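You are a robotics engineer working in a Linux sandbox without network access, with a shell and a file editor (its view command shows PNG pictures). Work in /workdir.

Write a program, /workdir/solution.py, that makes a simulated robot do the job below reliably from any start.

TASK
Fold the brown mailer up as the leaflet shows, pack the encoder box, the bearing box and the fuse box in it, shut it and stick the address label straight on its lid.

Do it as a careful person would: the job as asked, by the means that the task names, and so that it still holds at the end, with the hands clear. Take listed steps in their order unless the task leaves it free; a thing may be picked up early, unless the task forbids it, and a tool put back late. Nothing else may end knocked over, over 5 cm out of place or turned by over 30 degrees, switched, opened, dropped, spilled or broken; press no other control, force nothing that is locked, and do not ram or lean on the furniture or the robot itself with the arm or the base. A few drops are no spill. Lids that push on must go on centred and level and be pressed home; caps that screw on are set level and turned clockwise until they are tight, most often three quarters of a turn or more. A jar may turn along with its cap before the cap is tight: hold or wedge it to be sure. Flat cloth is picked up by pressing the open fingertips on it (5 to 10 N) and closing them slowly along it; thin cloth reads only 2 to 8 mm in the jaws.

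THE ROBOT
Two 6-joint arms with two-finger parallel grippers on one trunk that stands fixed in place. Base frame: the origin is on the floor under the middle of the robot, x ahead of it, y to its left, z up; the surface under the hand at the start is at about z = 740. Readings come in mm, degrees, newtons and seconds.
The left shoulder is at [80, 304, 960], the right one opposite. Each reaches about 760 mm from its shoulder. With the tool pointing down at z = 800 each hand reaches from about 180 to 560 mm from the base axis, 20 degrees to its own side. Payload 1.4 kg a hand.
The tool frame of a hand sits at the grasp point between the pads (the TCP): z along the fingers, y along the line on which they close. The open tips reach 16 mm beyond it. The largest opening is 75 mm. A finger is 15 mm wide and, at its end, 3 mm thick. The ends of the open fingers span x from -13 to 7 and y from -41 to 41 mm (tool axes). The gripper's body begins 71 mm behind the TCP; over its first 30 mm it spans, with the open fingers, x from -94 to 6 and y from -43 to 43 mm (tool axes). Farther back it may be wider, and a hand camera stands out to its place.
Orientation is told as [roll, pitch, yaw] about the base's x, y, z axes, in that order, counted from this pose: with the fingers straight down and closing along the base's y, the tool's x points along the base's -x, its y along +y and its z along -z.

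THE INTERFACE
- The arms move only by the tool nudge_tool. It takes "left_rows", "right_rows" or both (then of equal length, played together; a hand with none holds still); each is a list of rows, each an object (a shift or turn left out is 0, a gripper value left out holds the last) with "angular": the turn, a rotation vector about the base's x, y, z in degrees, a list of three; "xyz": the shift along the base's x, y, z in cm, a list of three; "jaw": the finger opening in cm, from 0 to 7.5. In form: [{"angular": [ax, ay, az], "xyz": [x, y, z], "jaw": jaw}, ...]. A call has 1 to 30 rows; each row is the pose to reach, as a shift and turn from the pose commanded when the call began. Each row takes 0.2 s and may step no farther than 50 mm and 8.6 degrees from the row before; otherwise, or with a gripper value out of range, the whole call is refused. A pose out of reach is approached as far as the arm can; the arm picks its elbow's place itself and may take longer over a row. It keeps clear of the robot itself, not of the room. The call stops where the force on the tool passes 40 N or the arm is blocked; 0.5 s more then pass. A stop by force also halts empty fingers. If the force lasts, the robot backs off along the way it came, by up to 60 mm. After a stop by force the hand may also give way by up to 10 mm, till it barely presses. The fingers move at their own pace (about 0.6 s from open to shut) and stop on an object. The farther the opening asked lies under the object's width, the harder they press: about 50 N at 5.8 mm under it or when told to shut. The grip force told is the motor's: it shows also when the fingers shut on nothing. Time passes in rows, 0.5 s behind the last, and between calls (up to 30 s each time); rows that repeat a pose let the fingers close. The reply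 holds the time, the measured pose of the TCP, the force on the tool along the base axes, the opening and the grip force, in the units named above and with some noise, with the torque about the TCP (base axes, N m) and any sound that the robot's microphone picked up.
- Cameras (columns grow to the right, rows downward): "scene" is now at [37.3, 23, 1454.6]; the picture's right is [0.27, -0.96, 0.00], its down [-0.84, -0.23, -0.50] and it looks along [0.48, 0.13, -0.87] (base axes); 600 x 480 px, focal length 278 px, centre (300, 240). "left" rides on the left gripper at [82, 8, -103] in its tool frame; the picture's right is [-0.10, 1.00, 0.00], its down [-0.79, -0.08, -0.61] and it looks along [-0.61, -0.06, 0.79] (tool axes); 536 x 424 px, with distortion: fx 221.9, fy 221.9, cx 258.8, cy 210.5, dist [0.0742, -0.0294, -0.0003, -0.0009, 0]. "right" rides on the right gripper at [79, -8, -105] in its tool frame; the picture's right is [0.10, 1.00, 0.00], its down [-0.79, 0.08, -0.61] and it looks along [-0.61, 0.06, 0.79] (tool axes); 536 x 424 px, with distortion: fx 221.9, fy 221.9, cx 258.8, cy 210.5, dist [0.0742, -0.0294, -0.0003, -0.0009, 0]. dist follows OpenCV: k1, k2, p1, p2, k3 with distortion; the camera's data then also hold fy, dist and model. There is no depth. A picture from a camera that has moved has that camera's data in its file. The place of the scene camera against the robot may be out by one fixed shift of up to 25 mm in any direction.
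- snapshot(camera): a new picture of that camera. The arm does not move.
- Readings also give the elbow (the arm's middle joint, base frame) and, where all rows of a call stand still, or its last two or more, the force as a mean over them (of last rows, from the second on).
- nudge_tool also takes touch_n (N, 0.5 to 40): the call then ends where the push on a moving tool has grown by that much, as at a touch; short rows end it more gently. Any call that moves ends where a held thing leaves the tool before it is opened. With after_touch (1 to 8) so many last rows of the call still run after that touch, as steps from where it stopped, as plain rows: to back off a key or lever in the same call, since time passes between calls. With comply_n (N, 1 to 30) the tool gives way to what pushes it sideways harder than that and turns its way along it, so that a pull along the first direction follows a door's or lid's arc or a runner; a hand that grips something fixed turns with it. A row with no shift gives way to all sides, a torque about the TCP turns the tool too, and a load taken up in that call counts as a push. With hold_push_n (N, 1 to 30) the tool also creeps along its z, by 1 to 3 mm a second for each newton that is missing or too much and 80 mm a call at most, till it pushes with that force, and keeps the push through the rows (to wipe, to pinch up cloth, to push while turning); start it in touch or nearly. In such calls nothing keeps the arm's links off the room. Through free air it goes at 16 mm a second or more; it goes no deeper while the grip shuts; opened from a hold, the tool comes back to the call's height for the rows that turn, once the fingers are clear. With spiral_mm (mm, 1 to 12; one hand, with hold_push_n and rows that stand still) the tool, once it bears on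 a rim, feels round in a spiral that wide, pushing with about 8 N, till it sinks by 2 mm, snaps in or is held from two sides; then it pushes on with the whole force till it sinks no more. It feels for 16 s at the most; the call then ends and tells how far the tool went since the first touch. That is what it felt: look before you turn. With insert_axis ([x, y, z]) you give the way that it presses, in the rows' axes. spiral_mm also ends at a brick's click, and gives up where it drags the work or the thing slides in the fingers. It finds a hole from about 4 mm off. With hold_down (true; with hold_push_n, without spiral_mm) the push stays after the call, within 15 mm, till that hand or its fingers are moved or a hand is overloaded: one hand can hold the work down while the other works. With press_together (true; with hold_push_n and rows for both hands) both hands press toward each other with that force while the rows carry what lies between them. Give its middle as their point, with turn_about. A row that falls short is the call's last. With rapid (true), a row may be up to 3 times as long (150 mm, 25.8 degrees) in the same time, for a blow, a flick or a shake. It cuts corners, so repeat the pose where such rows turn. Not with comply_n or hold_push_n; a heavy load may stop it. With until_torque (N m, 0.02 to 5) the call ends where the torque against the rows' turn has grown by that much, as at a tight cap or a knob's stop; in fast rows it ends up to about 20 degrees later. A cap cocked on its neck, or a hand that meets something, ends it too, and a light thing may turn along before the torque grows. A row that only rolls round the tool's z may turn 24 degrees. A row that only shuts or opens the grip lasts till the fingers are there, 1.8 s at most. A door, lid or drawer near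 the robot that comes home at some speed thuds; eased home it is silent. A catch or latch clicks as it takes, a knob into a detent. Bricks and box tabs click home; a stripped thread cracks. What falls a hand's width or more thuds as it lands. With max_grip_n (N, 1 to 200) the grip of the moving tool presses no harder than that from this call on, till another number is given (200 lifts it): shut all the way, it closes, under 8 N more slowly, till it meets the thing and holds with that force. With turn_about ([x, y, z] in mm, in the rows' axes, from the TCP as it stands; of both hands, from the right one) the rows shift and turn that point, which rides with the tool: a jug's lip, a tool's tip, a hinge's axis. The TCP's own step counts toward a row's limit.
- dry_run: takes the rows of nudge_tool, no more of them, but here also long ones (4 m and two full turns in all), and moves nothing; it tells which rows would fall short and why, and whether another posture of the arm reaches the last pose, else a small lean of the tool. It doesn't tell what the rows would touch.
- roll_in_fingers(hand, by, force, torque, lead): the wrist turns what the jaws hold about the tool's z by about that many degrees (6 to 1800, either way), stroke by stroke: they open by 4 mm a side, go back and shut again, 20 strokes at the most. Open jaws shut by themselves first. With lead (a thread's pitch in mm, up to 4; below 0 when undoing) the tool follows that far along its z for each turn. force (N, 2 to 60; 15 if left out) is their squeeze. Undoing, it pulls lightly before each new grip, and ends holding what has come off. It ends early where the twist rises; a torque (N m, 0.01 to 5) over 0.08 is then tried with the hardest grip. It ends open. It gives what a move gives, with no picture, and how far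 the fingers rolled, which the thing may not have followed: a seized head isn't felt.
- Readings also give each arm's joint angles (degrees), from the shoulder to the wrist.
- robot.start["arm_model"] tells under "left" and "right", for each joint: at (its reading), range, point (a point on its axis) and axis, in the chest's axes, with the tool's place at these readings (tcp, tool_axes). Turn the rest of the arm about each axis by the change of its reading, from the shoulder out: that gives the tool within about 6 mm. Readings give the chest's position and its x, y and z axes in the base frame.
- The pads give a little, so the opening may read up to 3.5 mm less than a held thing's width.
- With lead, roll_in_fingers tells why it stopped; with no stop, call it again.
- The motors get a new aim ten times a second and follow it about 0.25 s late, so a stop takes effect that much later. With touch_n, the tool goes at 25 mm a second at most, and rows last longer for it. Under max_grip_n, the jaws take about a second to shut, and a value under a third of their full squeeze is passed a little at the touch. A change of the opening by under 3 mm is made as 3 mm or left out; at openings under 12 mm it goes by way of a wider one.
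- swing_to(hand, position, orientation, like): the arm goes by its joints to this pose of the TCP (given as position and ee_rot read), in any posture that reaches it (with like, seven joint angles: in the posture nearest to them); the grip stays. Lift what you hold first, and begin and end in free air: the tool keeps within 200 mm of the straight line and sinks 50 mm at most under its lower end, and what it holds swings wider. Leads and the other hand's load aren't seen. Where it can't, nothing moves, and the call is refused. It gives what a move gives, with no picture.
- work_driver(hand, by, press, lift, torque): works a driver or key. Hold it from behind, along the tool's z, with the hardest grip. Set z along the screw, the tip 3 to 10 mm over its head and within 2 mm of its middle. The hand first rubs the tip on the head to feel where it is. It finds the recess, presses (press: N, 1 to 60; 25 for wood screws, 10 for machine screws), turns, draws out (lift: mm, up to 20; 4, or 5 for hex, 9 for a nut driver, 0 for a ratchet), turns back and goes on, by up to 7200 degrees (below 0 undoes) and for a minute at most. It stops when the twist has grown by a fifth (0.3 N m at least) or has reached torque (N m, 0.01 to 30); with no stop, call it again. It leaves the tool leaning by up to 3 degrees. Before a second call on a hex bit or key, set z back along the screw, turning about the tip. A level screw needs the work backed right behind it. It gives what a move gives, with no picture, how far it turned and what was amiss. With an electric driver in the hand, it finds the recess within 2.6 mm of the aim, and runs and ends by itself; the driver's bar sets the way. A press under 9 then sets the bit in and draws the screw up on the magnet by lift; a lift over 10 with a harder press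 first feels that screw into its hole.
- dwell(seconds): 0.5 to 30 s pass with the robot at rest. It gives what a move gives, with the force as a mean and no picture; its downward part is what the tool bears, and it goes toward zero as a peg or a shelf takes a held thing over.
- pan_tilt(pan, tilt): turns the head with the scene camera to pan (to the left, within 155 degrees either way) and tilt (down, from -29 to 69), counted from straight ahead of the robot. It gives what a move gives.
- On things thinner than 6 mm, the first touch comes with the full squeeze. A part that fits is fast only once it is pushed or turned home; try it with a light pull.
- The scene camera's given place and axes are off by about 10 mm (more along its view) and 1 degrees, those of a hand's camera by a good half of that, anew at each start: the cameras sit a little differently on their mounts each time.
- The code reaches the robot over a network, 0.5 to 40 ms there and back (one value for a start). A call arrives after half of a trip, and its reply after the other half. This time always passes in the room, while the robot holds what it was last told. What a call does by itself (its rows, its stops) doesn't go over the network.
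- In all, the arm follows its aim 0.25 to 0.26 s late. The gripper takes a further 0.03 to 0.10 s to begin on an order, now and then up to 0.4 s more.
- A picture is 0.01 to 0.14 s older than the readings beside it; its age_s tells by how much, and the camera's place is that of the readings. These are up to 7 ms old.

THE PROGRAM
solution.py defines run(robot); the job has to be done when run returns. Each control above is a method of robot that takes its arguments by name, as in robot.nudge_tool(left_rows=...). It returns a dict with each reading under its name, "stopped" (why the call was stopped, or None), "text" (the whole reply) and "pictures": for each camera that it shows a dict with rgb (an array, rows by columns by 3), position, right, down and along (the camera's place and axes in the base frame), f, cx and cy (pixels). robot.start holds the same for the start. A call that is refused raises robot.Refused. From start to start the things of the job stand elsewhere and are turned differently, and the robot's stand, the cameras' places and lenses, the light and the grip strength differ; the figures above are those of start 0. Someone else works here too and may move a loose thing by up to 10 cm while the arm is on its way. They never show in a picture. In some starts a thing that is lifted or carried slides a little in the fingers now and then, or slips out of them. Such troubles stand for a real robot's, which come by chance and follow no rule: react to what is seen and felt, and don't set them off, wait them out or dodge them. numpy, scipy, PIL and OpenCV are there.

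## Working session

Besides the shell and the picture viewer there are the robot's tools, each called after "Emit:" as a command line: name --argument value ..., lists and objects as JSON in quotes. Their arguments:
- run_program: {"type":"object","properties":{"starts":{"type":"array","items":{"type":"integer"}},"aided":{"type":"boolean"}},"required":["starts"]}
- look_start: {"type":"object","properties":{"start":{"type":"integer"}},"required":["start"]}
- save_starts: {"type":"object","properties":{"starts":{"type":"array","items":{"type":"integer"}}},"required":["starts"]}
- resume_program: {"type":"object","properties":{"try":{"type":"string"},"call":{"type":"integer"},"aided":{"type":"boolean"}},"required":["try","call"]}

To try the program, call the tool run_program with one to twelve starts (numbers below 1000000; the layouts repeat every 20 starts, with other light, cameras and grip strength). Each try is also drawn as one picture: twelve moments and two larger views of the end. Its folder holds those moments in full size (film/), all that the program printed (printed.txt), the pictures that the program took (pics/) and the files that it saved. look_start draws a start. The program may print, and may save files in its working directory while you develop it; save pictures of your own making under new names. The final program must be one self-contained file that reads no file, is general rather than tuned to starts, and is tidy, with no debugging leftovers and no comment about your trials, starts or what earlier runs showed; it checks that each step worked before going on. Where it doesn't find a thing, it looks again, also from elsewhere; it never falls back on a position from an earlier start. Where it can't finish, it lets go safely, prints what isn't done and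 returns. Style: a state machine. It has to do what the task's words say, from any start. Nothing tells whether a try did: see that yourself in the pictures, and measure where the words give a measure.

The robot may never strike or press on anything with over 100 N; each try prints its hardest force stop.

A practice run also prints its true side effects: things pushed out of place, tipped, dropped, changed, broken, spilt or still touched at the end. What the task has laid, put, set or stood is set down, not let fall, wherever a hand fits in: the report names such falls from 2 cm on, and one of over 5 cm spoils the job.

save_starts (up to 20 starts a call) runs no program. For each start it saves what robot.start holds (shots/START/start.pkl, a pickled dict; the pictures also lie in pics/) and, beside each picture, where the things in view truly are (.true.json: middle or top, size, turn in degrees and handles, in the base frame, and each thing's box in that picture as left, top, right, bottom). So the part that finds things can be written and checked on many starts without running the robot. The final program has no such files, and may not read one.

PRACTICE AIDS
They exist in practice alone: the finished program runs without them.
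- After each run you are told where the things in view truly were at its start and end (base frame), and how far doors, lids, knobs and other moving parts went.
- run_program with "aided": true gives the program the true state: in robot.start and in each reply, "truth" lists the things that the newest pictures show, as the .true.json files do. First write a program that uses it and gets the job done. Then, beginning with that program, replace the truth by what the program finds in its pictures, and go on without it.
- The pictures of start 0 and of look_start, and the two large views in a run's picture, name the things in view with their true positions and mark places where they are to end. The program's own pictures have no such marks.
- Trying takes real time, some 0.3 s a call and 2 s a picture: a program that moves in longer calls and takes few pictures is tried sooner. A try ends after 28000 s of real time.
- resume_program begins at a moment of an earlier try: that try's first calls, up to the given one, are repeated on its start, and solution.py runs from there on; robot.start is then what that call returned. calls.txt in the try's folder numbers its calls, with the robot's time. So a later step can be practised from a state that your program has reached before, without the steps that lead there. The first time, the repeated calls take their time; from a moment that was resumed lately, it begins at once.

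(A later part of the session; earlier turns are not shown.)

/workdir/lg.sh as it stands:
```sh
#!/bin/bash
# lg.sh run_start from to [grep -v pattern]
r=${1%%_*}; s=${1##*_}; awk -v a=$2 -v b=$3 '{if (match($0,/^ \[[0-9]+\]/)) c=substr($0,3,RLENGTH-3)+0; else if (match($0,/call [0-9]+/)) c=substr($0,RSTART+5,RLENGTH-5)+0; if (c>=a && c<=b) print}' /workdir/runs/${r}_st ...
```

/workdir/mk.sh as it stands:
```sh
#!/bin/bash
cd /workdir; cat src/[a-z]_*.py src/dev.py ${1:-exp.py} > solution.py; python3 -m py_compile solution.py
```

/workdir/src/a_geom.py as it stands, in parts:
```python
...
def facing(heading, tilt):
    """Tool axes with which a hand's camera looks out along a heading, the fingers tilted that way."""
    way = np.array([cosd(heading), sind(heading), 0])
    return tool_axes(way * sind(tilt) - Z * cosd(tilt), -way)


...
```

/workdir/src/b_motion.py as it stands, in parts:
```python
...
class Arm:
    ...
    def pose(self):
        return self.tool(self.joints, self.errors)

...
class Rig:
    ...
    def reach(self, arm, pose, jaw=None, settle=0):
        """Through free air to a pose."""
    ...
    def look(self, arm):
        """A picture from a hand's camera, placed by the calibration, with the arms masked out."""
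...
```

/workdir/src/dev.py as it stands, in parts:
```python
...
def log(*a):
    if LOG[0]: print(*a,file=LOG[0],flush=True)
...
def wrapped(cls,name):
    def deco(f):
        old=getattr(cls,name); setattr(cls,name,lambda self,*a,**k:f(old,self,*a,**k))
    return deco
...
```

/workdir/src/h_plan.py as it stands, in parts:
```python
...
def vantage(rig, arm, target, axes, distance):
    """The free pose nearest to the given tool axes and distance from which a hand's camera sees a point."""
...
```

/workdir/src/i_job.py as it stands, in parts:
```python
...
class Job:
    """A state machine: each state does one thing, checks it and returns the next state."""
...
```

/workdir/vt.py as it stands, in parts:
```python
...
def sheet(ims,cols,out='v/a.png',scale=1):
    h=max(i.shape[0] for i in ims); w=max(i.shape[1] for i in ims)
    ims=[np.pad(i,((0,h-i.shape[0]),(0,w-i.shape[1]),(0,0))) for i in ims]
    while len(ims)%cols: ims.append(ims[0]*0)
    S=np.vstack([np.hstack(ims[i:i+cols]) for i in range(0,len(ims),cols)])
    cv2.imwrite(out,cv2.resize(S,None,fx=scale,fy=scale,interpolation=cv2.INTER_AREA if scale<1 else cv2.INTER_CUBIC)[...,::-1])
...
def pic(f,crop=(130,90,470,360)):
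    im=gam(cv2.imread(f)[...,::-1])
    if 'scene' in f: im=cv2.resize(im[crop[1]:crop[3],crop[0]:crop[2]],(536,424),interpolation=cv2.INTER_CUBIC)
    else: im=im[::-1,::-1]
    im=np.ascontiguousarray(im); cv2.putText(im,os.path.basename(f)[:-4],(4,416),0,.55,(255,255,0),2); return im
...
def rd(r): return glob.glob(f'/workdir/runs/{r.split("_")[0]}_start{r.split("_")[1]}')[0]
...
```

```bash
cd /workdir; W=180 ./lg.sh 163_26 711 790
```

```text
== shut call 711 t=1196 real=0 M[402 48 -56] F=89 B=89 Lid=-55 T=64 Lo=90 Lt=90 Li=89 Lfe=89 Lbe=89 Lw=94 Ro=90 Rt=90 Ri=89 Rfe=89 Rbe=89 Rw=92
 WAY cost 343 best goal 11@[380 45 -50] ('WallGrip', 'right', array([34 , -46.5, 65.5])) [380 45 -410]
 [714] take_wall: r[30,-47,51] e[0,-1,1] w13.9 
 [715] take_wall: r[30,-47,51] e[0,0,1] w2.9 M[403 48 -56] F=90 |r f-:F-1 f+:F1
 [716] slide: r[32,-47,51] e[2,9,1] w2.9 M[392 45 -52] t1 |r f-:F-1 f+:F-0
 [717] leave_wall: r[32,-48,96] e[1,-1,0] w33.8 
 [722] SEE 3v 1086/1128 d[-2.3 5.4 1.3] F=88/89 Rw=95/92
 [729] GLANCE True d[-1.3 7.1 -358.9]
 [731] shut: l[0,160,149] e[0,2,-1] w70.4 
 [732] follow: l[-3,102,157] e[-4,-2,-3] w70.4 M[392 45 -51] B=90 Lid=-33 T=80 |l f-:T-1
 [733] follow: l[-4,65,148] e[-5,-4,-4] w70.6 M[392 45 -51] Lid=-16 T=96 |l f-:T0
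 [734] follow: l[-4,53,134] e[-5,-1,-2] w70.6 M[392 45 -51] Lid=-9 T=112 |l f-:T0
 [735] follow: l[-5,48,127] e[-5,-1,-2] w65.0 M[392 45 -51] Lid=-4 T=126 |l f-:T0
 [736] follow: l[-4,35,135] e[-4,-2,1] w39.4 M[390 43 -51] Lid=-7 |l f-:T1 f+:Lid-1
 [737] follow: l[-5,17,129] e[-3,-3,3] w36.9 M[389 40 -52] Lid=11 T=127 |l f-:T1 f+:Lid-0
 [738] MID (array([-2.4, -4.6, -0.5]), 14, 126) (array([-3., -5., 0]), np.float64(10.9), np.float64(126.9))
 [739] follow: l[-4,-4,114] e[-4,-1,3] w36.9 M[390 40 -52] Lid=34 T=126 |l f-:T2 f+:Lid-0
 [740] follow: l[-4,-13,103] e[-2,-2,3] w37.1 M[391 40 -52] Lid=46 |l f-:T2 f+:Lid-2
 [741] follow: l[-3,-20,91] e[0,-1,3] w38.3 M[394 40 -52] Lid=57 |l f-:T1 f+:Lid-2
 [742] follow: l[-2,-21,94] e[2,7,5] w49.9 M[395 40 -51] Lid=55 T=111 |l f+:Lid-1
 [743] follow: l[-3,-30,90] e[2,7,2] w62.5 M[395 40 -51] Lid=63 T=109 |l f+:Lid-0
 [744] follow: l[-3,-37,89] e[2,9,1] w74.0 M[395 40 -51] Lid=69 T=106 |l f+:Lid-1
 [745] follow: l[-2,-40,80] e[2,8,1] w73.8 M[395 40 -51] Lid=82 T=97 |l f+:Lid-0
 [746] follow: l[-2,-41,72] e[2,8,-1] w73.8 M[395 40 -51] Lid=91 T=88 |l f+:Lid-0
 [747] shut: l[-2,-41,72] e[3,7,-1] w74.0 |l f+:Lid0
 [748] rise: l[1,-48,136] e[5,0,3] w73.8 M[394 40 -51] 
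 [753] SEE 3v 1108/1155 d[-1.9 6.1 0.6] Lw=90/94 Rw=90/92
 [757] GLANCE True d[-3 6.5 -359.4]
 [759] press_lid: l[-2,-26,71] e[-2,-1,-1] |l f-:Lid0 f+:Lid0
 [760] press_lid: l[-2,-25,70] e[-2,1,-2] |l f-:Lid0 f+:Lid-1
 [761] let_go<press_lid: l[2,-23,112] e[4,2,2] 
 [766] SEE 3v 1148/1198 d[-2.6 6.1 0.6] Lid=87/91 Lw=90/94 Rw=90/92
== peel call 766 t=1278 real=122 M[394 40 -51] F=89 B=91 Lid=91 T=89 Lo=90 Lt=90 Li=89 Lfe=89 Lbe=89 Lw=94 Ro=90 Rt=90 Ri=89 Rfe=89 Rbe=89 Rw=92
 [767] SEE 1v 431/438 d[-2.4 6.1 0.5] Lid=87/91 Lw=90/94 Rw=90/92
 [774] feel_level: r[470,-349,89] e[0,0,1] 
 [775] feel_level: r[472,-351,84] e[1,-1,0] 
 [776] feel_level: r[471,-350,80] e[1,-1,0] 
 [777] feel_level: r[470,-350,76] e[0,-1,0] 
 [778] feel_level: r[473,-350,75] e[3,-1,3] 
 [779] feel_level: r[474,-350,74] e[4,0,6] 
 [780] feel_level: r[476,-349,74] e[6,1,9] 
 [781] feel_level: r[479,-348,74] e[8,1,14] 
 [782] let_go<feel_level: r[482,-348,107] e[3,0,3] 
 [784] take_label: r[410,-337,71] e[-2,-1,-2] w43.6 
 [785] take_label: r[415,-335,81] e[3,0,8] w0.2 
 [786] take_label: r[396,-349,132] e[0,-2,-1] w0.2 
== stick call 786 t=1310 real=162 M[394 40 -51] F=89 B=91 Lid=91 T=89 Lo=90 Lt=90 Li=89 Lfe=89 Lbe=89 Lw=94 Ro=90 Rt=90 Ri=89 Rfe=89 Rbe=89 Rw=92
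 [787] SEE 1v 431/438 d[-2.3 6.1 0.5] Lid=87/91 Lw=90/94 Rw=90/92
```

```bash
cd /workdir; cat > e1.py <<'E'
Job.MOST_TRIES=3; DEV['stop']='peel'
Job.bring=lambda *a,**k:None
E
./mk.sh e1.py
```

```text
(no output)
```

Emit:
resume_program --try "162_start26" --call 711 --aided true

```text
start 26: the program ran to its end; ended at 1311 s after 78 calls; force stops 0; side effects: none; picture: runs/164_start26/film.png
truly, at the start (base frame, mm): brown mailer middle [438.0, -82.0, 741.0], turned 167.0 degrees; encoder box middle [616.0, 113.0, 748.0], turned -177.0 degrees; brown mailer inside top [437.0, -86.0, 743.0], turned 167.0 degrees; bearing box middle [374.0, 143.0, 748.0], turned -168.0 degrees; fuse box middle [271.0, 299.0, 748.0], turned 92.0 degrees; address label middle [411.0, -498.0, 815.0], turned -108.0 degrees; brown mailer right back ear middle [317.0, -138.0, 741.0], turned to 0.0 degrees (shut 90.0, open 0.0); brown mailer right outer wall middle [316.0, -54.0, 741.0], turned to -0.0 degrees (shut 90.0, open 0.0); brown mailer right wall top middle [278.0, -45.0, 741.0], turned to -0.0 degrees (shut 90.0, open 0.0); brown mailer right lid wing middle [301.0, -218.0, 741.0], turned to 0.0 degrees (shut 90.0, open 0.0); brown mailer right inner wall middle [240.0, -36.0, 741.0], turned to -0.0 degrees (shut 90.0, open 0.0); brown mailer back wall middle [420.0, -163.0, 741.0], turned to -0.0 degrees (shut 90.0, open 0.0); brown mailer lid middle [401.0, -242.0, 741.0], turned to -0.0 degrees (shut 90.0, open 0.0); brown mailer right front ear middle [354.0, 21.0, 741.0], turned to -0.0 degrees (shut 90.0, open 0.0); brown mailer front wall middle [457.0, -2.0, 741.0], turned to -0.0 degrees (shut 90.0, open 0.0); brown mailer tuck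 flap middle [384.0, -318.0, 741.0], turned to -0.0 degrees (shut 90.0, open 0.0)
truly, at the end (base frame, mm): brown mailer middle [375.0, 27.0, 741.0], turned -57.0 degrees; encoder box middle [376.0, 34.0, 751.0], turned 123.0 degrees; brown mailer inside top [379.0, 29.0, 743.0], turned -57.0 degrees; bearing box middle [375.0, 34.0, 767.0], turned 122.0 degrees; fuse box middle [378.0, 32.0, 783.0], turned -58.0 degrees; address label middle [411.0, -498.0, 815.0], turned -108.0 degrees; label feeder middle [456.0, -512.0, 777.0], turned -108.0 degrees; brown mailer left lid wing middle [358.0, 106.0, 861.0], turned to 92.8 degrees (shut 90.0, open 0.0); brown mailer left wall top middle [329.0, 99.0, 814.0], turned to 91.0 degrees (shut 90.0, open 0.0)
truly, parts that move: brown mailer right back ear turns from 90 (shut) to 0 (open) degrees: 0 at the start, 0 to 89.4 on the way, 89.4 at the end; brown mailer right outer wall turns from 90 (shut) to 0 (open) degrees: -0 at the start, -0 to 89.6 on the way, 89.6 at the end; brown mailer right wall top turns from 90 (shut) to 0 (open) degrees: -0 at the start, -0 to 90.7 on the way, 90.7 at the end; brown mailer right lid wing turns from 90 (shut) to 0 (open) degrees: 0 at the start, 0 to 92.4 on the way, 92.3 at the end; brown mailer right inner wall turns from 90 (shut) to 0 (open) degrees: -0 at the start, -0 to 89.2 on the way, 88.8 at the end; brown mailer back wall turns from 90 (shut) to 0 (open) degrees: -0 at the start, -0 to 91 on the way, 88.9 at the end; brown mailer lid turns from 90 (shut) to 0 (open) degrees: -0 at the start, -55 to 33.4 on the way, -7.3 at the end; brown mailer right front ear turns from 90 (shut) to 0 (open) degrees: -0 at the start, -0 to 89.4 on the way, 89.4 at the end
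restored /workdir/runs/163_start26/ck_711_shut.pkl 0.3
shut: failed to shut the lid
shut: failed to lift the lid
shut: failed to lift the lid
Gave up in the state 'shut'. Not done: shut the lid, stick the label on.
END shut 13 3 t=1312 M[375.  27. -57.] F=90 B=89 Lid=-7 T=70 Lo=90 Lt=91 Li=88 Lfe=89 Lbe=89 Lw=93 Ro=90 Rt=91 Ri=89 Rfe=89 Rbe=89 Rw=92
```

```bash
cd /workdir; W=150 ./lg.sh 164_26 711 890
```

```text
== shut call 711 t=1196 real=0 M[402 48 -56] F=89 B=89 Lid=-55 T=64 Lo=90 Lt=90 Li=89 Lfe=89 Lbe=89 Lw=94 Ro=90 Rt=90 Ri=89 Rfe=89 Rbe=89 Rw=92
 [718] GLANCE True d[1.5 5.6 -359.9]
 [720] shut: l[-1,157,150] e[-1,-1,-1] w70.4 |l f-:T2
 [721] follow: l[0,101,159] e[1,-4,-2] w70.4 M[402 48 -56] B=90 Lid=-44 T=79 |l f-:T-4
 [722] follow: l[-2,66,147] e[-2,-3,-5] w70.6 M[402 48 -56] Lid=-30 T=106 |l f-:T0
 [723] follow: l[-3,58,130] e[-2,4,-6] w70.6 M[402 48 -56] Lid=-29 T=122 |l f-:T-0
 [724] follow: l[-4,57,119] e[-4,8,-9] w64.6 M[402 48 -56] Lid=-33 T=135 |l f-:T1
 [725] follow: l[-5,41,129] e[-4,-2,-5] w36.7 M[395 43 -57] t5 T=144 |l f+:Lid-0 f+:T-7
 [726] follow: l[-5,28,125] e[-3,-1,-1] w36.7 M[391 39 -57] t3 Lid=-13 |l f+:Lid-6 f+:T-7
 [727] MID (array([-9.6, -7.5, -0.6]), -2, 126) (array([-11., -9., -1]), np.float64(-13.0), np.float64(143.8))
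 [728] follow: l[-4,17,113] e[-3,-5,1] w36.9 M[371 25 -59] Lid=9 T=146 |l f+:Lid-7 f+:T-7
 [729] follow: l[-1,10,100] e[0,-4,0] w36.9 M[371 25 -59] Lid=23 T=148 |l f+:Lid-5 f+:T-5
 [730] follow: l[0,7,89] e[1,-2,1] w39.4 M[371 25 -59] Lid=33 |l f+:Lid-6 f+:T-6
 [731] follow: l[1,9,89] e[0,3,1] w50.2 M[366 23 -58] Lid=19 T=134 |l f+:Lid-6 f+:T-6 body:Lid1 body:T2
 [732] follow: l[1,6,90] e[0,8,1] w62.1 M[365 23 -58] Lid=12 T=115 |l f+:Lid-5 f+:T-5 body:Lid-0 body:T-1
 [733] follow: l[0,4,91] e[-2,9,4] w73.6 M[360 21 -57] Lid=5 T=91 |l f+:Lid-4 f+:T-0 body:Lid-4 body:T-3
 [734] follow: l[1,3,91] e[-1,10,13] w73.6 F[-2,2,17] |l f+:Lid-4 f+:T-1 body:Lid-4 body:T-3
 [735] follow: l[2,5,91] e[0,13,18] w73.6 F[-1,3,18] M[360 21 -57] t1 Lid=8 T=94 |l f-:T2 f+:Lid-3 body:Lid-4 body:T-4
 [736] shut: l[4,10,90] e[2,18,17] w73.8 F[0,2,19] M[361 21 -57] t7 Lid=16 T=96 |l f-:T-10 body:Lid-4 body:T-4
 [737] rise: l[9,2,139] e[6,4,6] w73.6 M[355 18 -57] Lid=5 T=87 |l f+:Lid-2 f+:T-1
 [738] reach<watch: l[-138,49,237] e[0,3,1] w73.6 M[354 18 -57] Lid=-4 T=85
 [742] SEE 3v 1150/1177 d[0.4 6.1 0.5] 
!! TROUBLE shut failed to shut the lid
 [747] SEE 3v 1172/1201 d[-0.1 5.3 0.8] 
== shut call 747 t=1243 real=78 M[354 18 -57] F=90 B=90 Lid=-4 T=85 Lo=90 Lt=90 Li=89 Lfe=89 Lbe=89 Lw=94 Ro=90 Rt=91 Ri=89 Rfe=89 Rbe=89 Rw=92
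 [750] GLANCE True d[-0.6 4.7 -359.4]
 [752] press<lift_lid: l[-88,-34,72] e[-2,-1,2] M[357 16 -57] |l f-:Lo-2 f-:Lt-1 f+:Lo-1 f+:Lt-1
 [754] lift_lid: r[13,117,123] e[1,-6,-5] M[357 16 -57] B=88 Lid=-52 T=69 |r f-:Lid0 f-:T0 f+:Lid-0
 [755] lift_lid: r[12,19,165] e[0,-2,-1] M[357 16 -57] Lid=-9 |r f-:T-0
 [756] lift_lid: r[9,-9,210] e[-3,3,7] M[357 16 -57] B=89 Lid=-6 T=70
 [757] let_go<lift_lid: l[-83,-31,106] e[5,3,5] 
 [762] SEE 3v 1209/1243 d[-1.2 5.2 0.8] Lid=-7/-6 T=71/70 Rw=94/92
!! TROUBLE shut failed to lift the lid
 [767] SEE 3v 1136/1164 d[-1 5.3 0.8] Rw=94/92
== shut call 767 t=1274 real=133 M[357 16 -57] F=90 B=89 Lid=-6 T=70 Lo=90 Lt=91 Li=89 Lfe=89 Lbe=89 Lw=94 Ro=90 Rt=91 Ri=89 Rfe=89 Rbe=89 Rw=92
 [770] GLANCE True d[-0.9 4.6 -359.2]
 [772] press<lift_lid: l[-89,-33,71] e[-3,1,1] M[360 14 -57] |l f-:Lo-1 f-:Lt-1 f+:Lo0 f+:Lt-0
 [774] lift_lid: r[13,130,124] e[-2,-2,-3] M[365 16 -55] t16 B=88 Lid=-30 |r f+:Lid-8 f+:T-11 body:T-22 body:Lw-0
 [775] lift_lid: r[14,8,178] e[0,0,0] M[375 27 -57] Lid=-8 |r f-:T-2
 [776] lift_lid: r[11,-22,223] e[-3,3,7] 
 [777] let_go<lift_lid: l[-96,-49,90] e[5,5,4] 
 [782] SEE 3v 1163/1201 d[-1.8 5 0.6] Lid=-7/-7 T=70/70 Rw=94/92
!! TROUBLE shut failed to lift the lid
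 [787] SEE 3v 1134/1156 d[-2 5.2 0.4] Rw=94/92
END shut 13 3 t=1312 M[375 27 -57] F=90 B=89 Lid=-7 T=70 Lo=90 Lt=91 Li=88 Lfe=89 Lbe=89 Lw=93 Ro=90 Rt=91 Ri=89 Rfe=89 Rbe=89 Rw=92
```

```bash
cd /workdir; cat > e1.py <<'E'
Job.MOST_TRIES=3; DEV['stop']='peel'
Job.bring=lambda *a,**k:None
Job.park=lambda *a,**k:None
N=[0]
@wrapped(Bench,'play')
def _(old,b,steps,*a,**k):
    rig=b.rig
    if not isinstance(rig,Rig): return old(b,steps,*a,**k)
    if N[0]==0:
        rig.reach(rig.right,vantage(rig,rig.right,rig.mailer.pose([0,90,130]),facing(35,40),300),75,settle=2); rig.look(rig.right); rig.look(rig.left)
    for part in ([steps] if N[0]!=1 else [steps[:2],steps[2:]]):
        old(b,part,*a,**k); rig.look(rig.right); rig.look(rig.left); log(rig.left.q)
    N[0]+=1
    if N[0]==3: raise SystemExit
E
./mk.sh e1.py
```

```text
(no output)
```

Emit:
resume_program --try "162_start26" --call 711 --aided true

```text
start 26: the program ran to its end; ended at 1272 s after 74 calls; force stops 1, the hardest at 40 N; side effects: parcel flap is still touched; picture: runs/165_start26/film.png
truly, at the start (base frame, mm): brown mailer middle [438.0, -82.0, 741.0], turned 167.0 degrees; encoder box middle [616.0, 113.0, 748.0], turned -177.0 degrees; brown mailer inside top [437.0, -86.0, 743.0], turned 167.0 degrees; bearing box middle [374.0, 143.0, 748.0], turned -168.0 degrees; fuse box middle [271.0, 299.0, 748.0], turned 92.0 degrees; address label middle [411.0, -498.0, 815.0], turned -108.0 degrees; brown mailer right back ear middle [317.0, -138.0, 741.0], turned to 0.0 degrees (shut 90.0, open 0.0); brown mailer right outer wall middle [316.0, -54.0, 741.0], turned to -0.0 degrees (shut 90.0, open 0.0); brown mailer right wall top middle [278.0, -45.0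, 741.0], turned to -0.0 degrees (shut 90.0, open 0.0); brown mailer right lid wing middle [301.0, -218.0, 741.0], turned to 0.0 degrees (shut 90.0, open 0.0); brown mailer right inner wall middle [240.0, -36.0, 741.0], turned to -0.0 degrees (shut 90.0, open 0.0); brown mailer back wall middle [420.0, -163.0, 741.0], turned to -0.0 degrees (shut 90.0, open 0.0); brown mailer lid middle [401.0, -242.0, 741.0], turned to -0.0 degrees (shut 90.0, open 0.0); brown mailer right front ear middle [354.0, 21.0, 741.0], turned to -0.0 degrees (shut 90.0, open 0.0); brown mailer front wall middle [457.0, -2.0, 741.0], turned to -0.0 degrees (shut 90.0, open 0.0); brown mailer tuck flap middle [384.0, -318.0, 741.0], turned to -0.0 degrees (shut 90.0, open 0.0)
truly, at the end (base frame, mm): brown mailer middle [401.0, 47.0, 741.0], turned -56.0 degrees; encoder box middle [402.0, 55.0, 751.0], turned 124.0 degrees; brown mailer inside top [405.0, 50.0, 743.0], turned -56.0 degrees; bearing box middle [401.0, 54.0, 767.0], turned 124.0 degrees; fuse box middle [404.0, 52.0, 783.0], turned -56.0 degrees; address label middle [411.0, -498.0, 815.0], turned -108.0 degrees; brown mailer tuck flap middle [423.0, 62.0, 905.0], turned to 95.5 degrees (shut 90.0, open 0.0); brown mailer lid middle [444.0, 77.0, 859.0], turned to -9.2 degrees (shut 90.0, open 0.0); brown mailer left lid wing middle [381.0, 124.0, 861.0], turned to 93.7 degrees (shut 90.0, open 0.0); brown mailer right lid wing middle [465.0, -1.0, 861.0], turned to 92.4 degrees (shut 90.0, open 0.0); brown mailer back wall middle [439.0, 73.0, 778.0], turned to 90.7 degrees (shut 90.0, open 0.0); brown mailer left wall top middle [353.0, 118.0, 815.0], turned to 90.3 degrees (shut 90.0, open 0.0); brown mailer right wall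 top middle [449.0, -23.0, 814.0], turned to 90.4 degrees (shut 90.0, open 0.0); brown mailer left inner wall middle [356.0, 115.0, 779.0], turned to 89.2 degrees (shut 90.0, open 0.0); brown mailer left outer wall middle [352.0, 121.0, 778.0], turned to 89.6 degrees (shut 90.0, open 0.0); brown mailer right inner wall middle [447.0, -20.0, 779.0], turned to 89.1 degrees (shut 90.0, open 0.0)
truly, parts that move: brown mailer right back ear turns from 90 (shut) to 0 (open) degrees: 0 at the start, 0 to 89.4 on the way, 89.4 at the end; brown mailer right outer wall turns from 90 (shut) to 0 (open) degrees: -0 at the start, -0 to 89.6 on the way, 89.6 at the end; brown mailer right wall top turns from 90 (shut) to 0 (open) degrees: -0 at the start, -0 to 90.4 on the way, 90.4 at the end; brown mailer right lid wing turns from 90 (shut) to 0 (open) degrees: 0 at the start, 0 to 92.4 on the way, 92.4 at the end; brown mailer right inner wall turns from 90 (shut) to 0 (open) degrees: -0 at the start, -0 to 89.2 on the way, 89.1 at the end; brown mailer back wall turns from 90 (shut) to 0 (open) degrees: -0 at the start, -0 to 90.7 on the way, 90.7 at the end; brown mailer lid turns from 90 (shut) to 0 (open) degrees: -0 at the start, -55 to -0 on the way, -9.2 at the end; brown mailer right front ear turns from 90 (shut) to 0 (open) degrees: -0 at the start, -0 to 89.4 on the way, 89.4 at the end
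restored /workdir/runs/164_start26/ck_711_shut.pkl 0.0
shut: a move was cut short (stopped in row 3 (left hand): the force on the tool passed its limit at 40 N (the readings are from after the stop); the commanded pose is now the measured one)
END shut 13 3 t=1272 M[401.  47. -56.] F=89 B=91 Lid=-9 T=96 Lo=90 Lt=90 Li=89 Lfe=89 Lbe=89 Lw=94 Ro=90 Rt=90 Ri=89 Rfe=89 Rbe=89 Rw=92
```

```bash
cd /workdir; W=150 ./lg.sh 165_26 711 890; python3 - <<'E'
from vt import *
d=rd('165_26'); fs=sorted(glob.glob(d+'/pics/*.png'),key=lambda f:int(os.path.basename(f).split('_')[0]))[-10:]
print([os.path.basename(f) for f in fs])
sheet([pic(f) for f in fs if 'right' in f][1:]+[pic(f) for f in fs if 'left' in f][1:],4,scale=.75)
E
```

```text
== shut call 711 t=1196 real=0 M[402 48 -56] F=89 B=89 Lid=-55 T=64 Lo=90 Lt=90 Li=89 Lfe=89 Lbe=89 Lw=94 Ro=90 Rt=90 Ri=89 Rfe=89 Rbe=89 Rw=92
 [717] GLANCE True d[1.6 5.4 -359.9]
 STOP 728 stopped in row 3 (left hand): the force on the tool passed its limit at 40 N (the readings are from after the stop); the commanded pose is n
 [728] shut: l[10,178,112] e[0,0,0] w70.4 
!! TROUBLE shut a move was cut short (stopped in row 3 (left hand): the force on the tool passed its limit at 40 N (the readings are fro
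 [729] free_hands: l[9,198,128] e[11,11,-50] w75.1 F[-22,1,-10] LOW-16 
 [730] reach<watch: l[-168,40,248] e[-5,-7,9] w75.1 LOW-16 
 resync left
 resync right
 [738] SEE 3v 1082/1112 d[-2.5 4.2 0.3] Rw=94/92
== shut call 738 t=1227 real=38 M[402 48 -56] F=89 B=89 Lid=-55 T=64 Lo=90 Lt=90 Li=89 Lfe=89 Lbe=89 Lw=94 Ro=90 Rt=90 Ri=89 Rfe=89 Rbe=89 Rw=92
 [739] reach<approach: l[1,168,145] e[2,-1,-7] w70.0 M[402 47 -56] Lid=-54
 [744] GLANCE True d[-0.1 4.8 -359.5]
 [755] shut: l[-6,154,141] e[-5,-4,-10] w70.0 |l f-:T2
[10.3 57.6 38.7 75.4 54.7 -38.4]
 [764] follow: l[-6,121,151] e[-6,-6,-6] w70.0 M[401 47 -56] Lid=-39 T=76 |l f-:T0
[12.3 51.1 50.3 71.8 52.3 -35.7]
 [773] follow: l[-6,99,152] e[-5,-7,-8] w70.0 M[401 47 -56] Lid=-29 T=82 |l f-:T0
[13.4 48.9 55.1 70.7 50 -34.4]
 [780] follow: l[-6,61,144] e[-5,-9,-8] w70.0 M[401 47 -56] Lid=-9 T=96 |l f-:T0
[15.4 45.7 64.9 66.1 46.1 -31.1]
END shut 13 3 t=1272 M[401 47 -56] F=89 B=91 Lid=-9 T=96 Lo=90 Lt=90 Li=89 Lfe=89 Lbe=89 Lw=94 Ro=90 Rt=90 Ri=89 Rfe=89 Rbe=89 Rw=92
['813_right.png', '817_left.png', '822_right.png', '826_left.png', '831_right.png', '835_left.png', '838_right.png', '842_left.png', '844_right.png', '848_left.png']
```

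View /workdir/v/a.png

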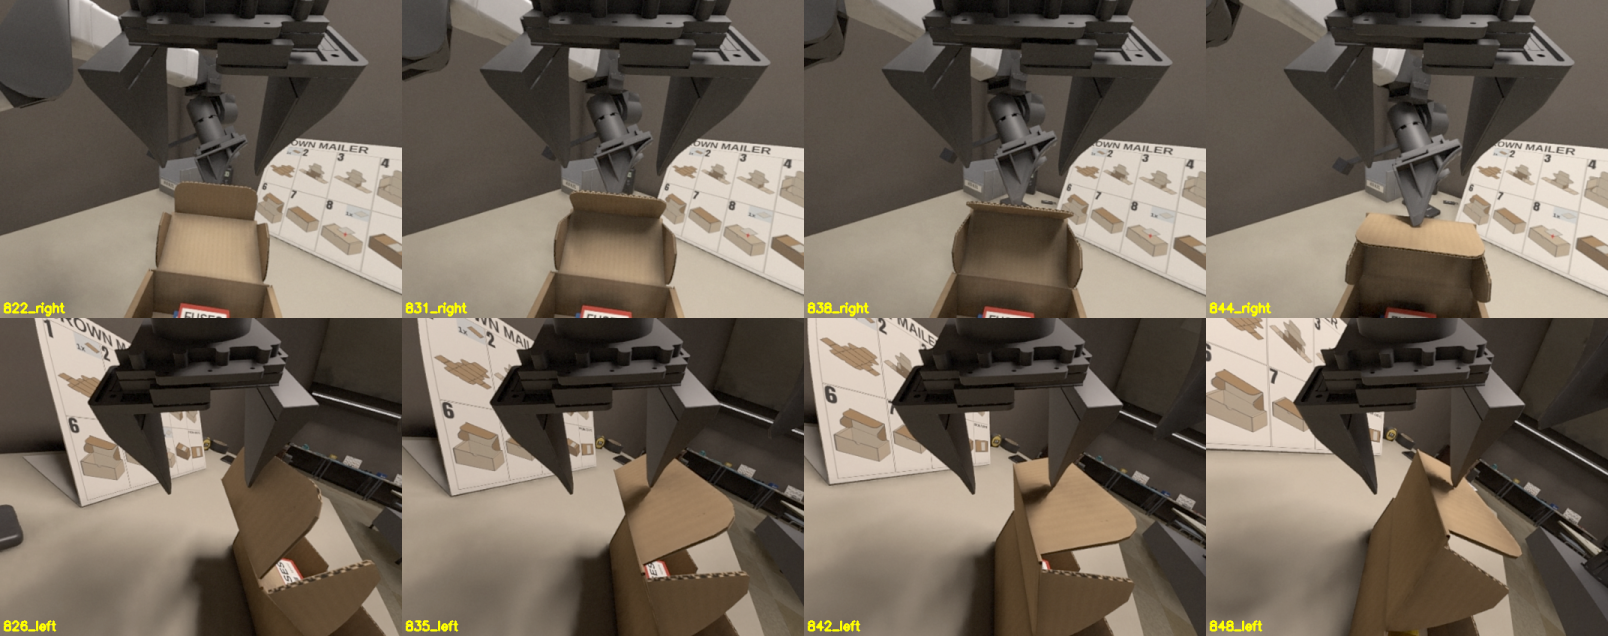

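```bash
cd /workdir && ls && wc -l src/* && cat mk.sh && cat exp.py && cat e1.py
```

```text
__pycache__
balls.npy
cal1.pkl
cal1.py
cal2.py
cal3.pkl
cal3.py
cal4.py
cal5.py
cam.py
ck.py
e1.py
ears.py
ed.py
exp.py
exp_arm.py
expbase.py
fake.py
fit0.py
fk.sh
kin.py
lay.py
lg.sh
lib0.py
mk.sh
old
p.sh
pics
runs
shots
shuts.py
solution.py
src
st.py
start0
t1.py
t10.py
t11.py
t12.py
t13.py
t14.py
t15.py
t16.py
t17.py
t18.py
t19.py
t2.py
t20.py
t21.py
t22.py
t23.py
t24.py
t25.py
t26.py
t27.py
t28.py
t29.py
t3.py
t30.py
t31.py
t32.py
t33.py
t34.py
t35.py
t36.py
t37.py
t38.py
t39.py
t4.py
t40.py
t41.py
t42.py
t43.py
t44.py
t45.py
t5.py
t6.py
t7.py
t8.py
t9.py
v
vt.py
   216 src/a_geom.py
   345 src/b_motion.py
   108 src/c_camera.py
   187 src/d_mailer.py
   164 src/dev.py
   150 src/e_fit.py
   612 src/f_work.py
   212 src/g_scene.py
   327 src/h_plan.py
   582 src/i_job.py
  2903 total
#!/bin/bash
cd /workdir; cat src/[a-z]_*.py src/dev.py ${1:-exp.py} > solution.py; python3 -m py_compile solution.py
Job.MOST_TRIES=4
Job.MOST_TRIES=3; DEV['stop']='peel'
Job.bring=lambda *a,**k:None
Job.park=lambda *a,**k:None
N=[0]
@wrapped(Bench,'play')
def _(old,b,steps,*a,**k):
    rig=b.rig
    if not isinstance(rig,Rig): return old(b,steps,*a,**k)
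    if N[0]==0:
        rig.reach(rig.right,vantage(rig,rig.right,rig.mailer.pose([0,90,130]),facing(35,40),300),75,settle=2); rig.look(rig.right); rig.look(rig.left)
    for part in ([steps] if N[0]!=1 else [steps[:2],steps[2:]]):
        old(b,part,*a,**k); rig.look(rig.right); rig.look(rig.left); log(rig.left.q)
    N[0]+=1
    if N[0]==3: raise SystemExit
```

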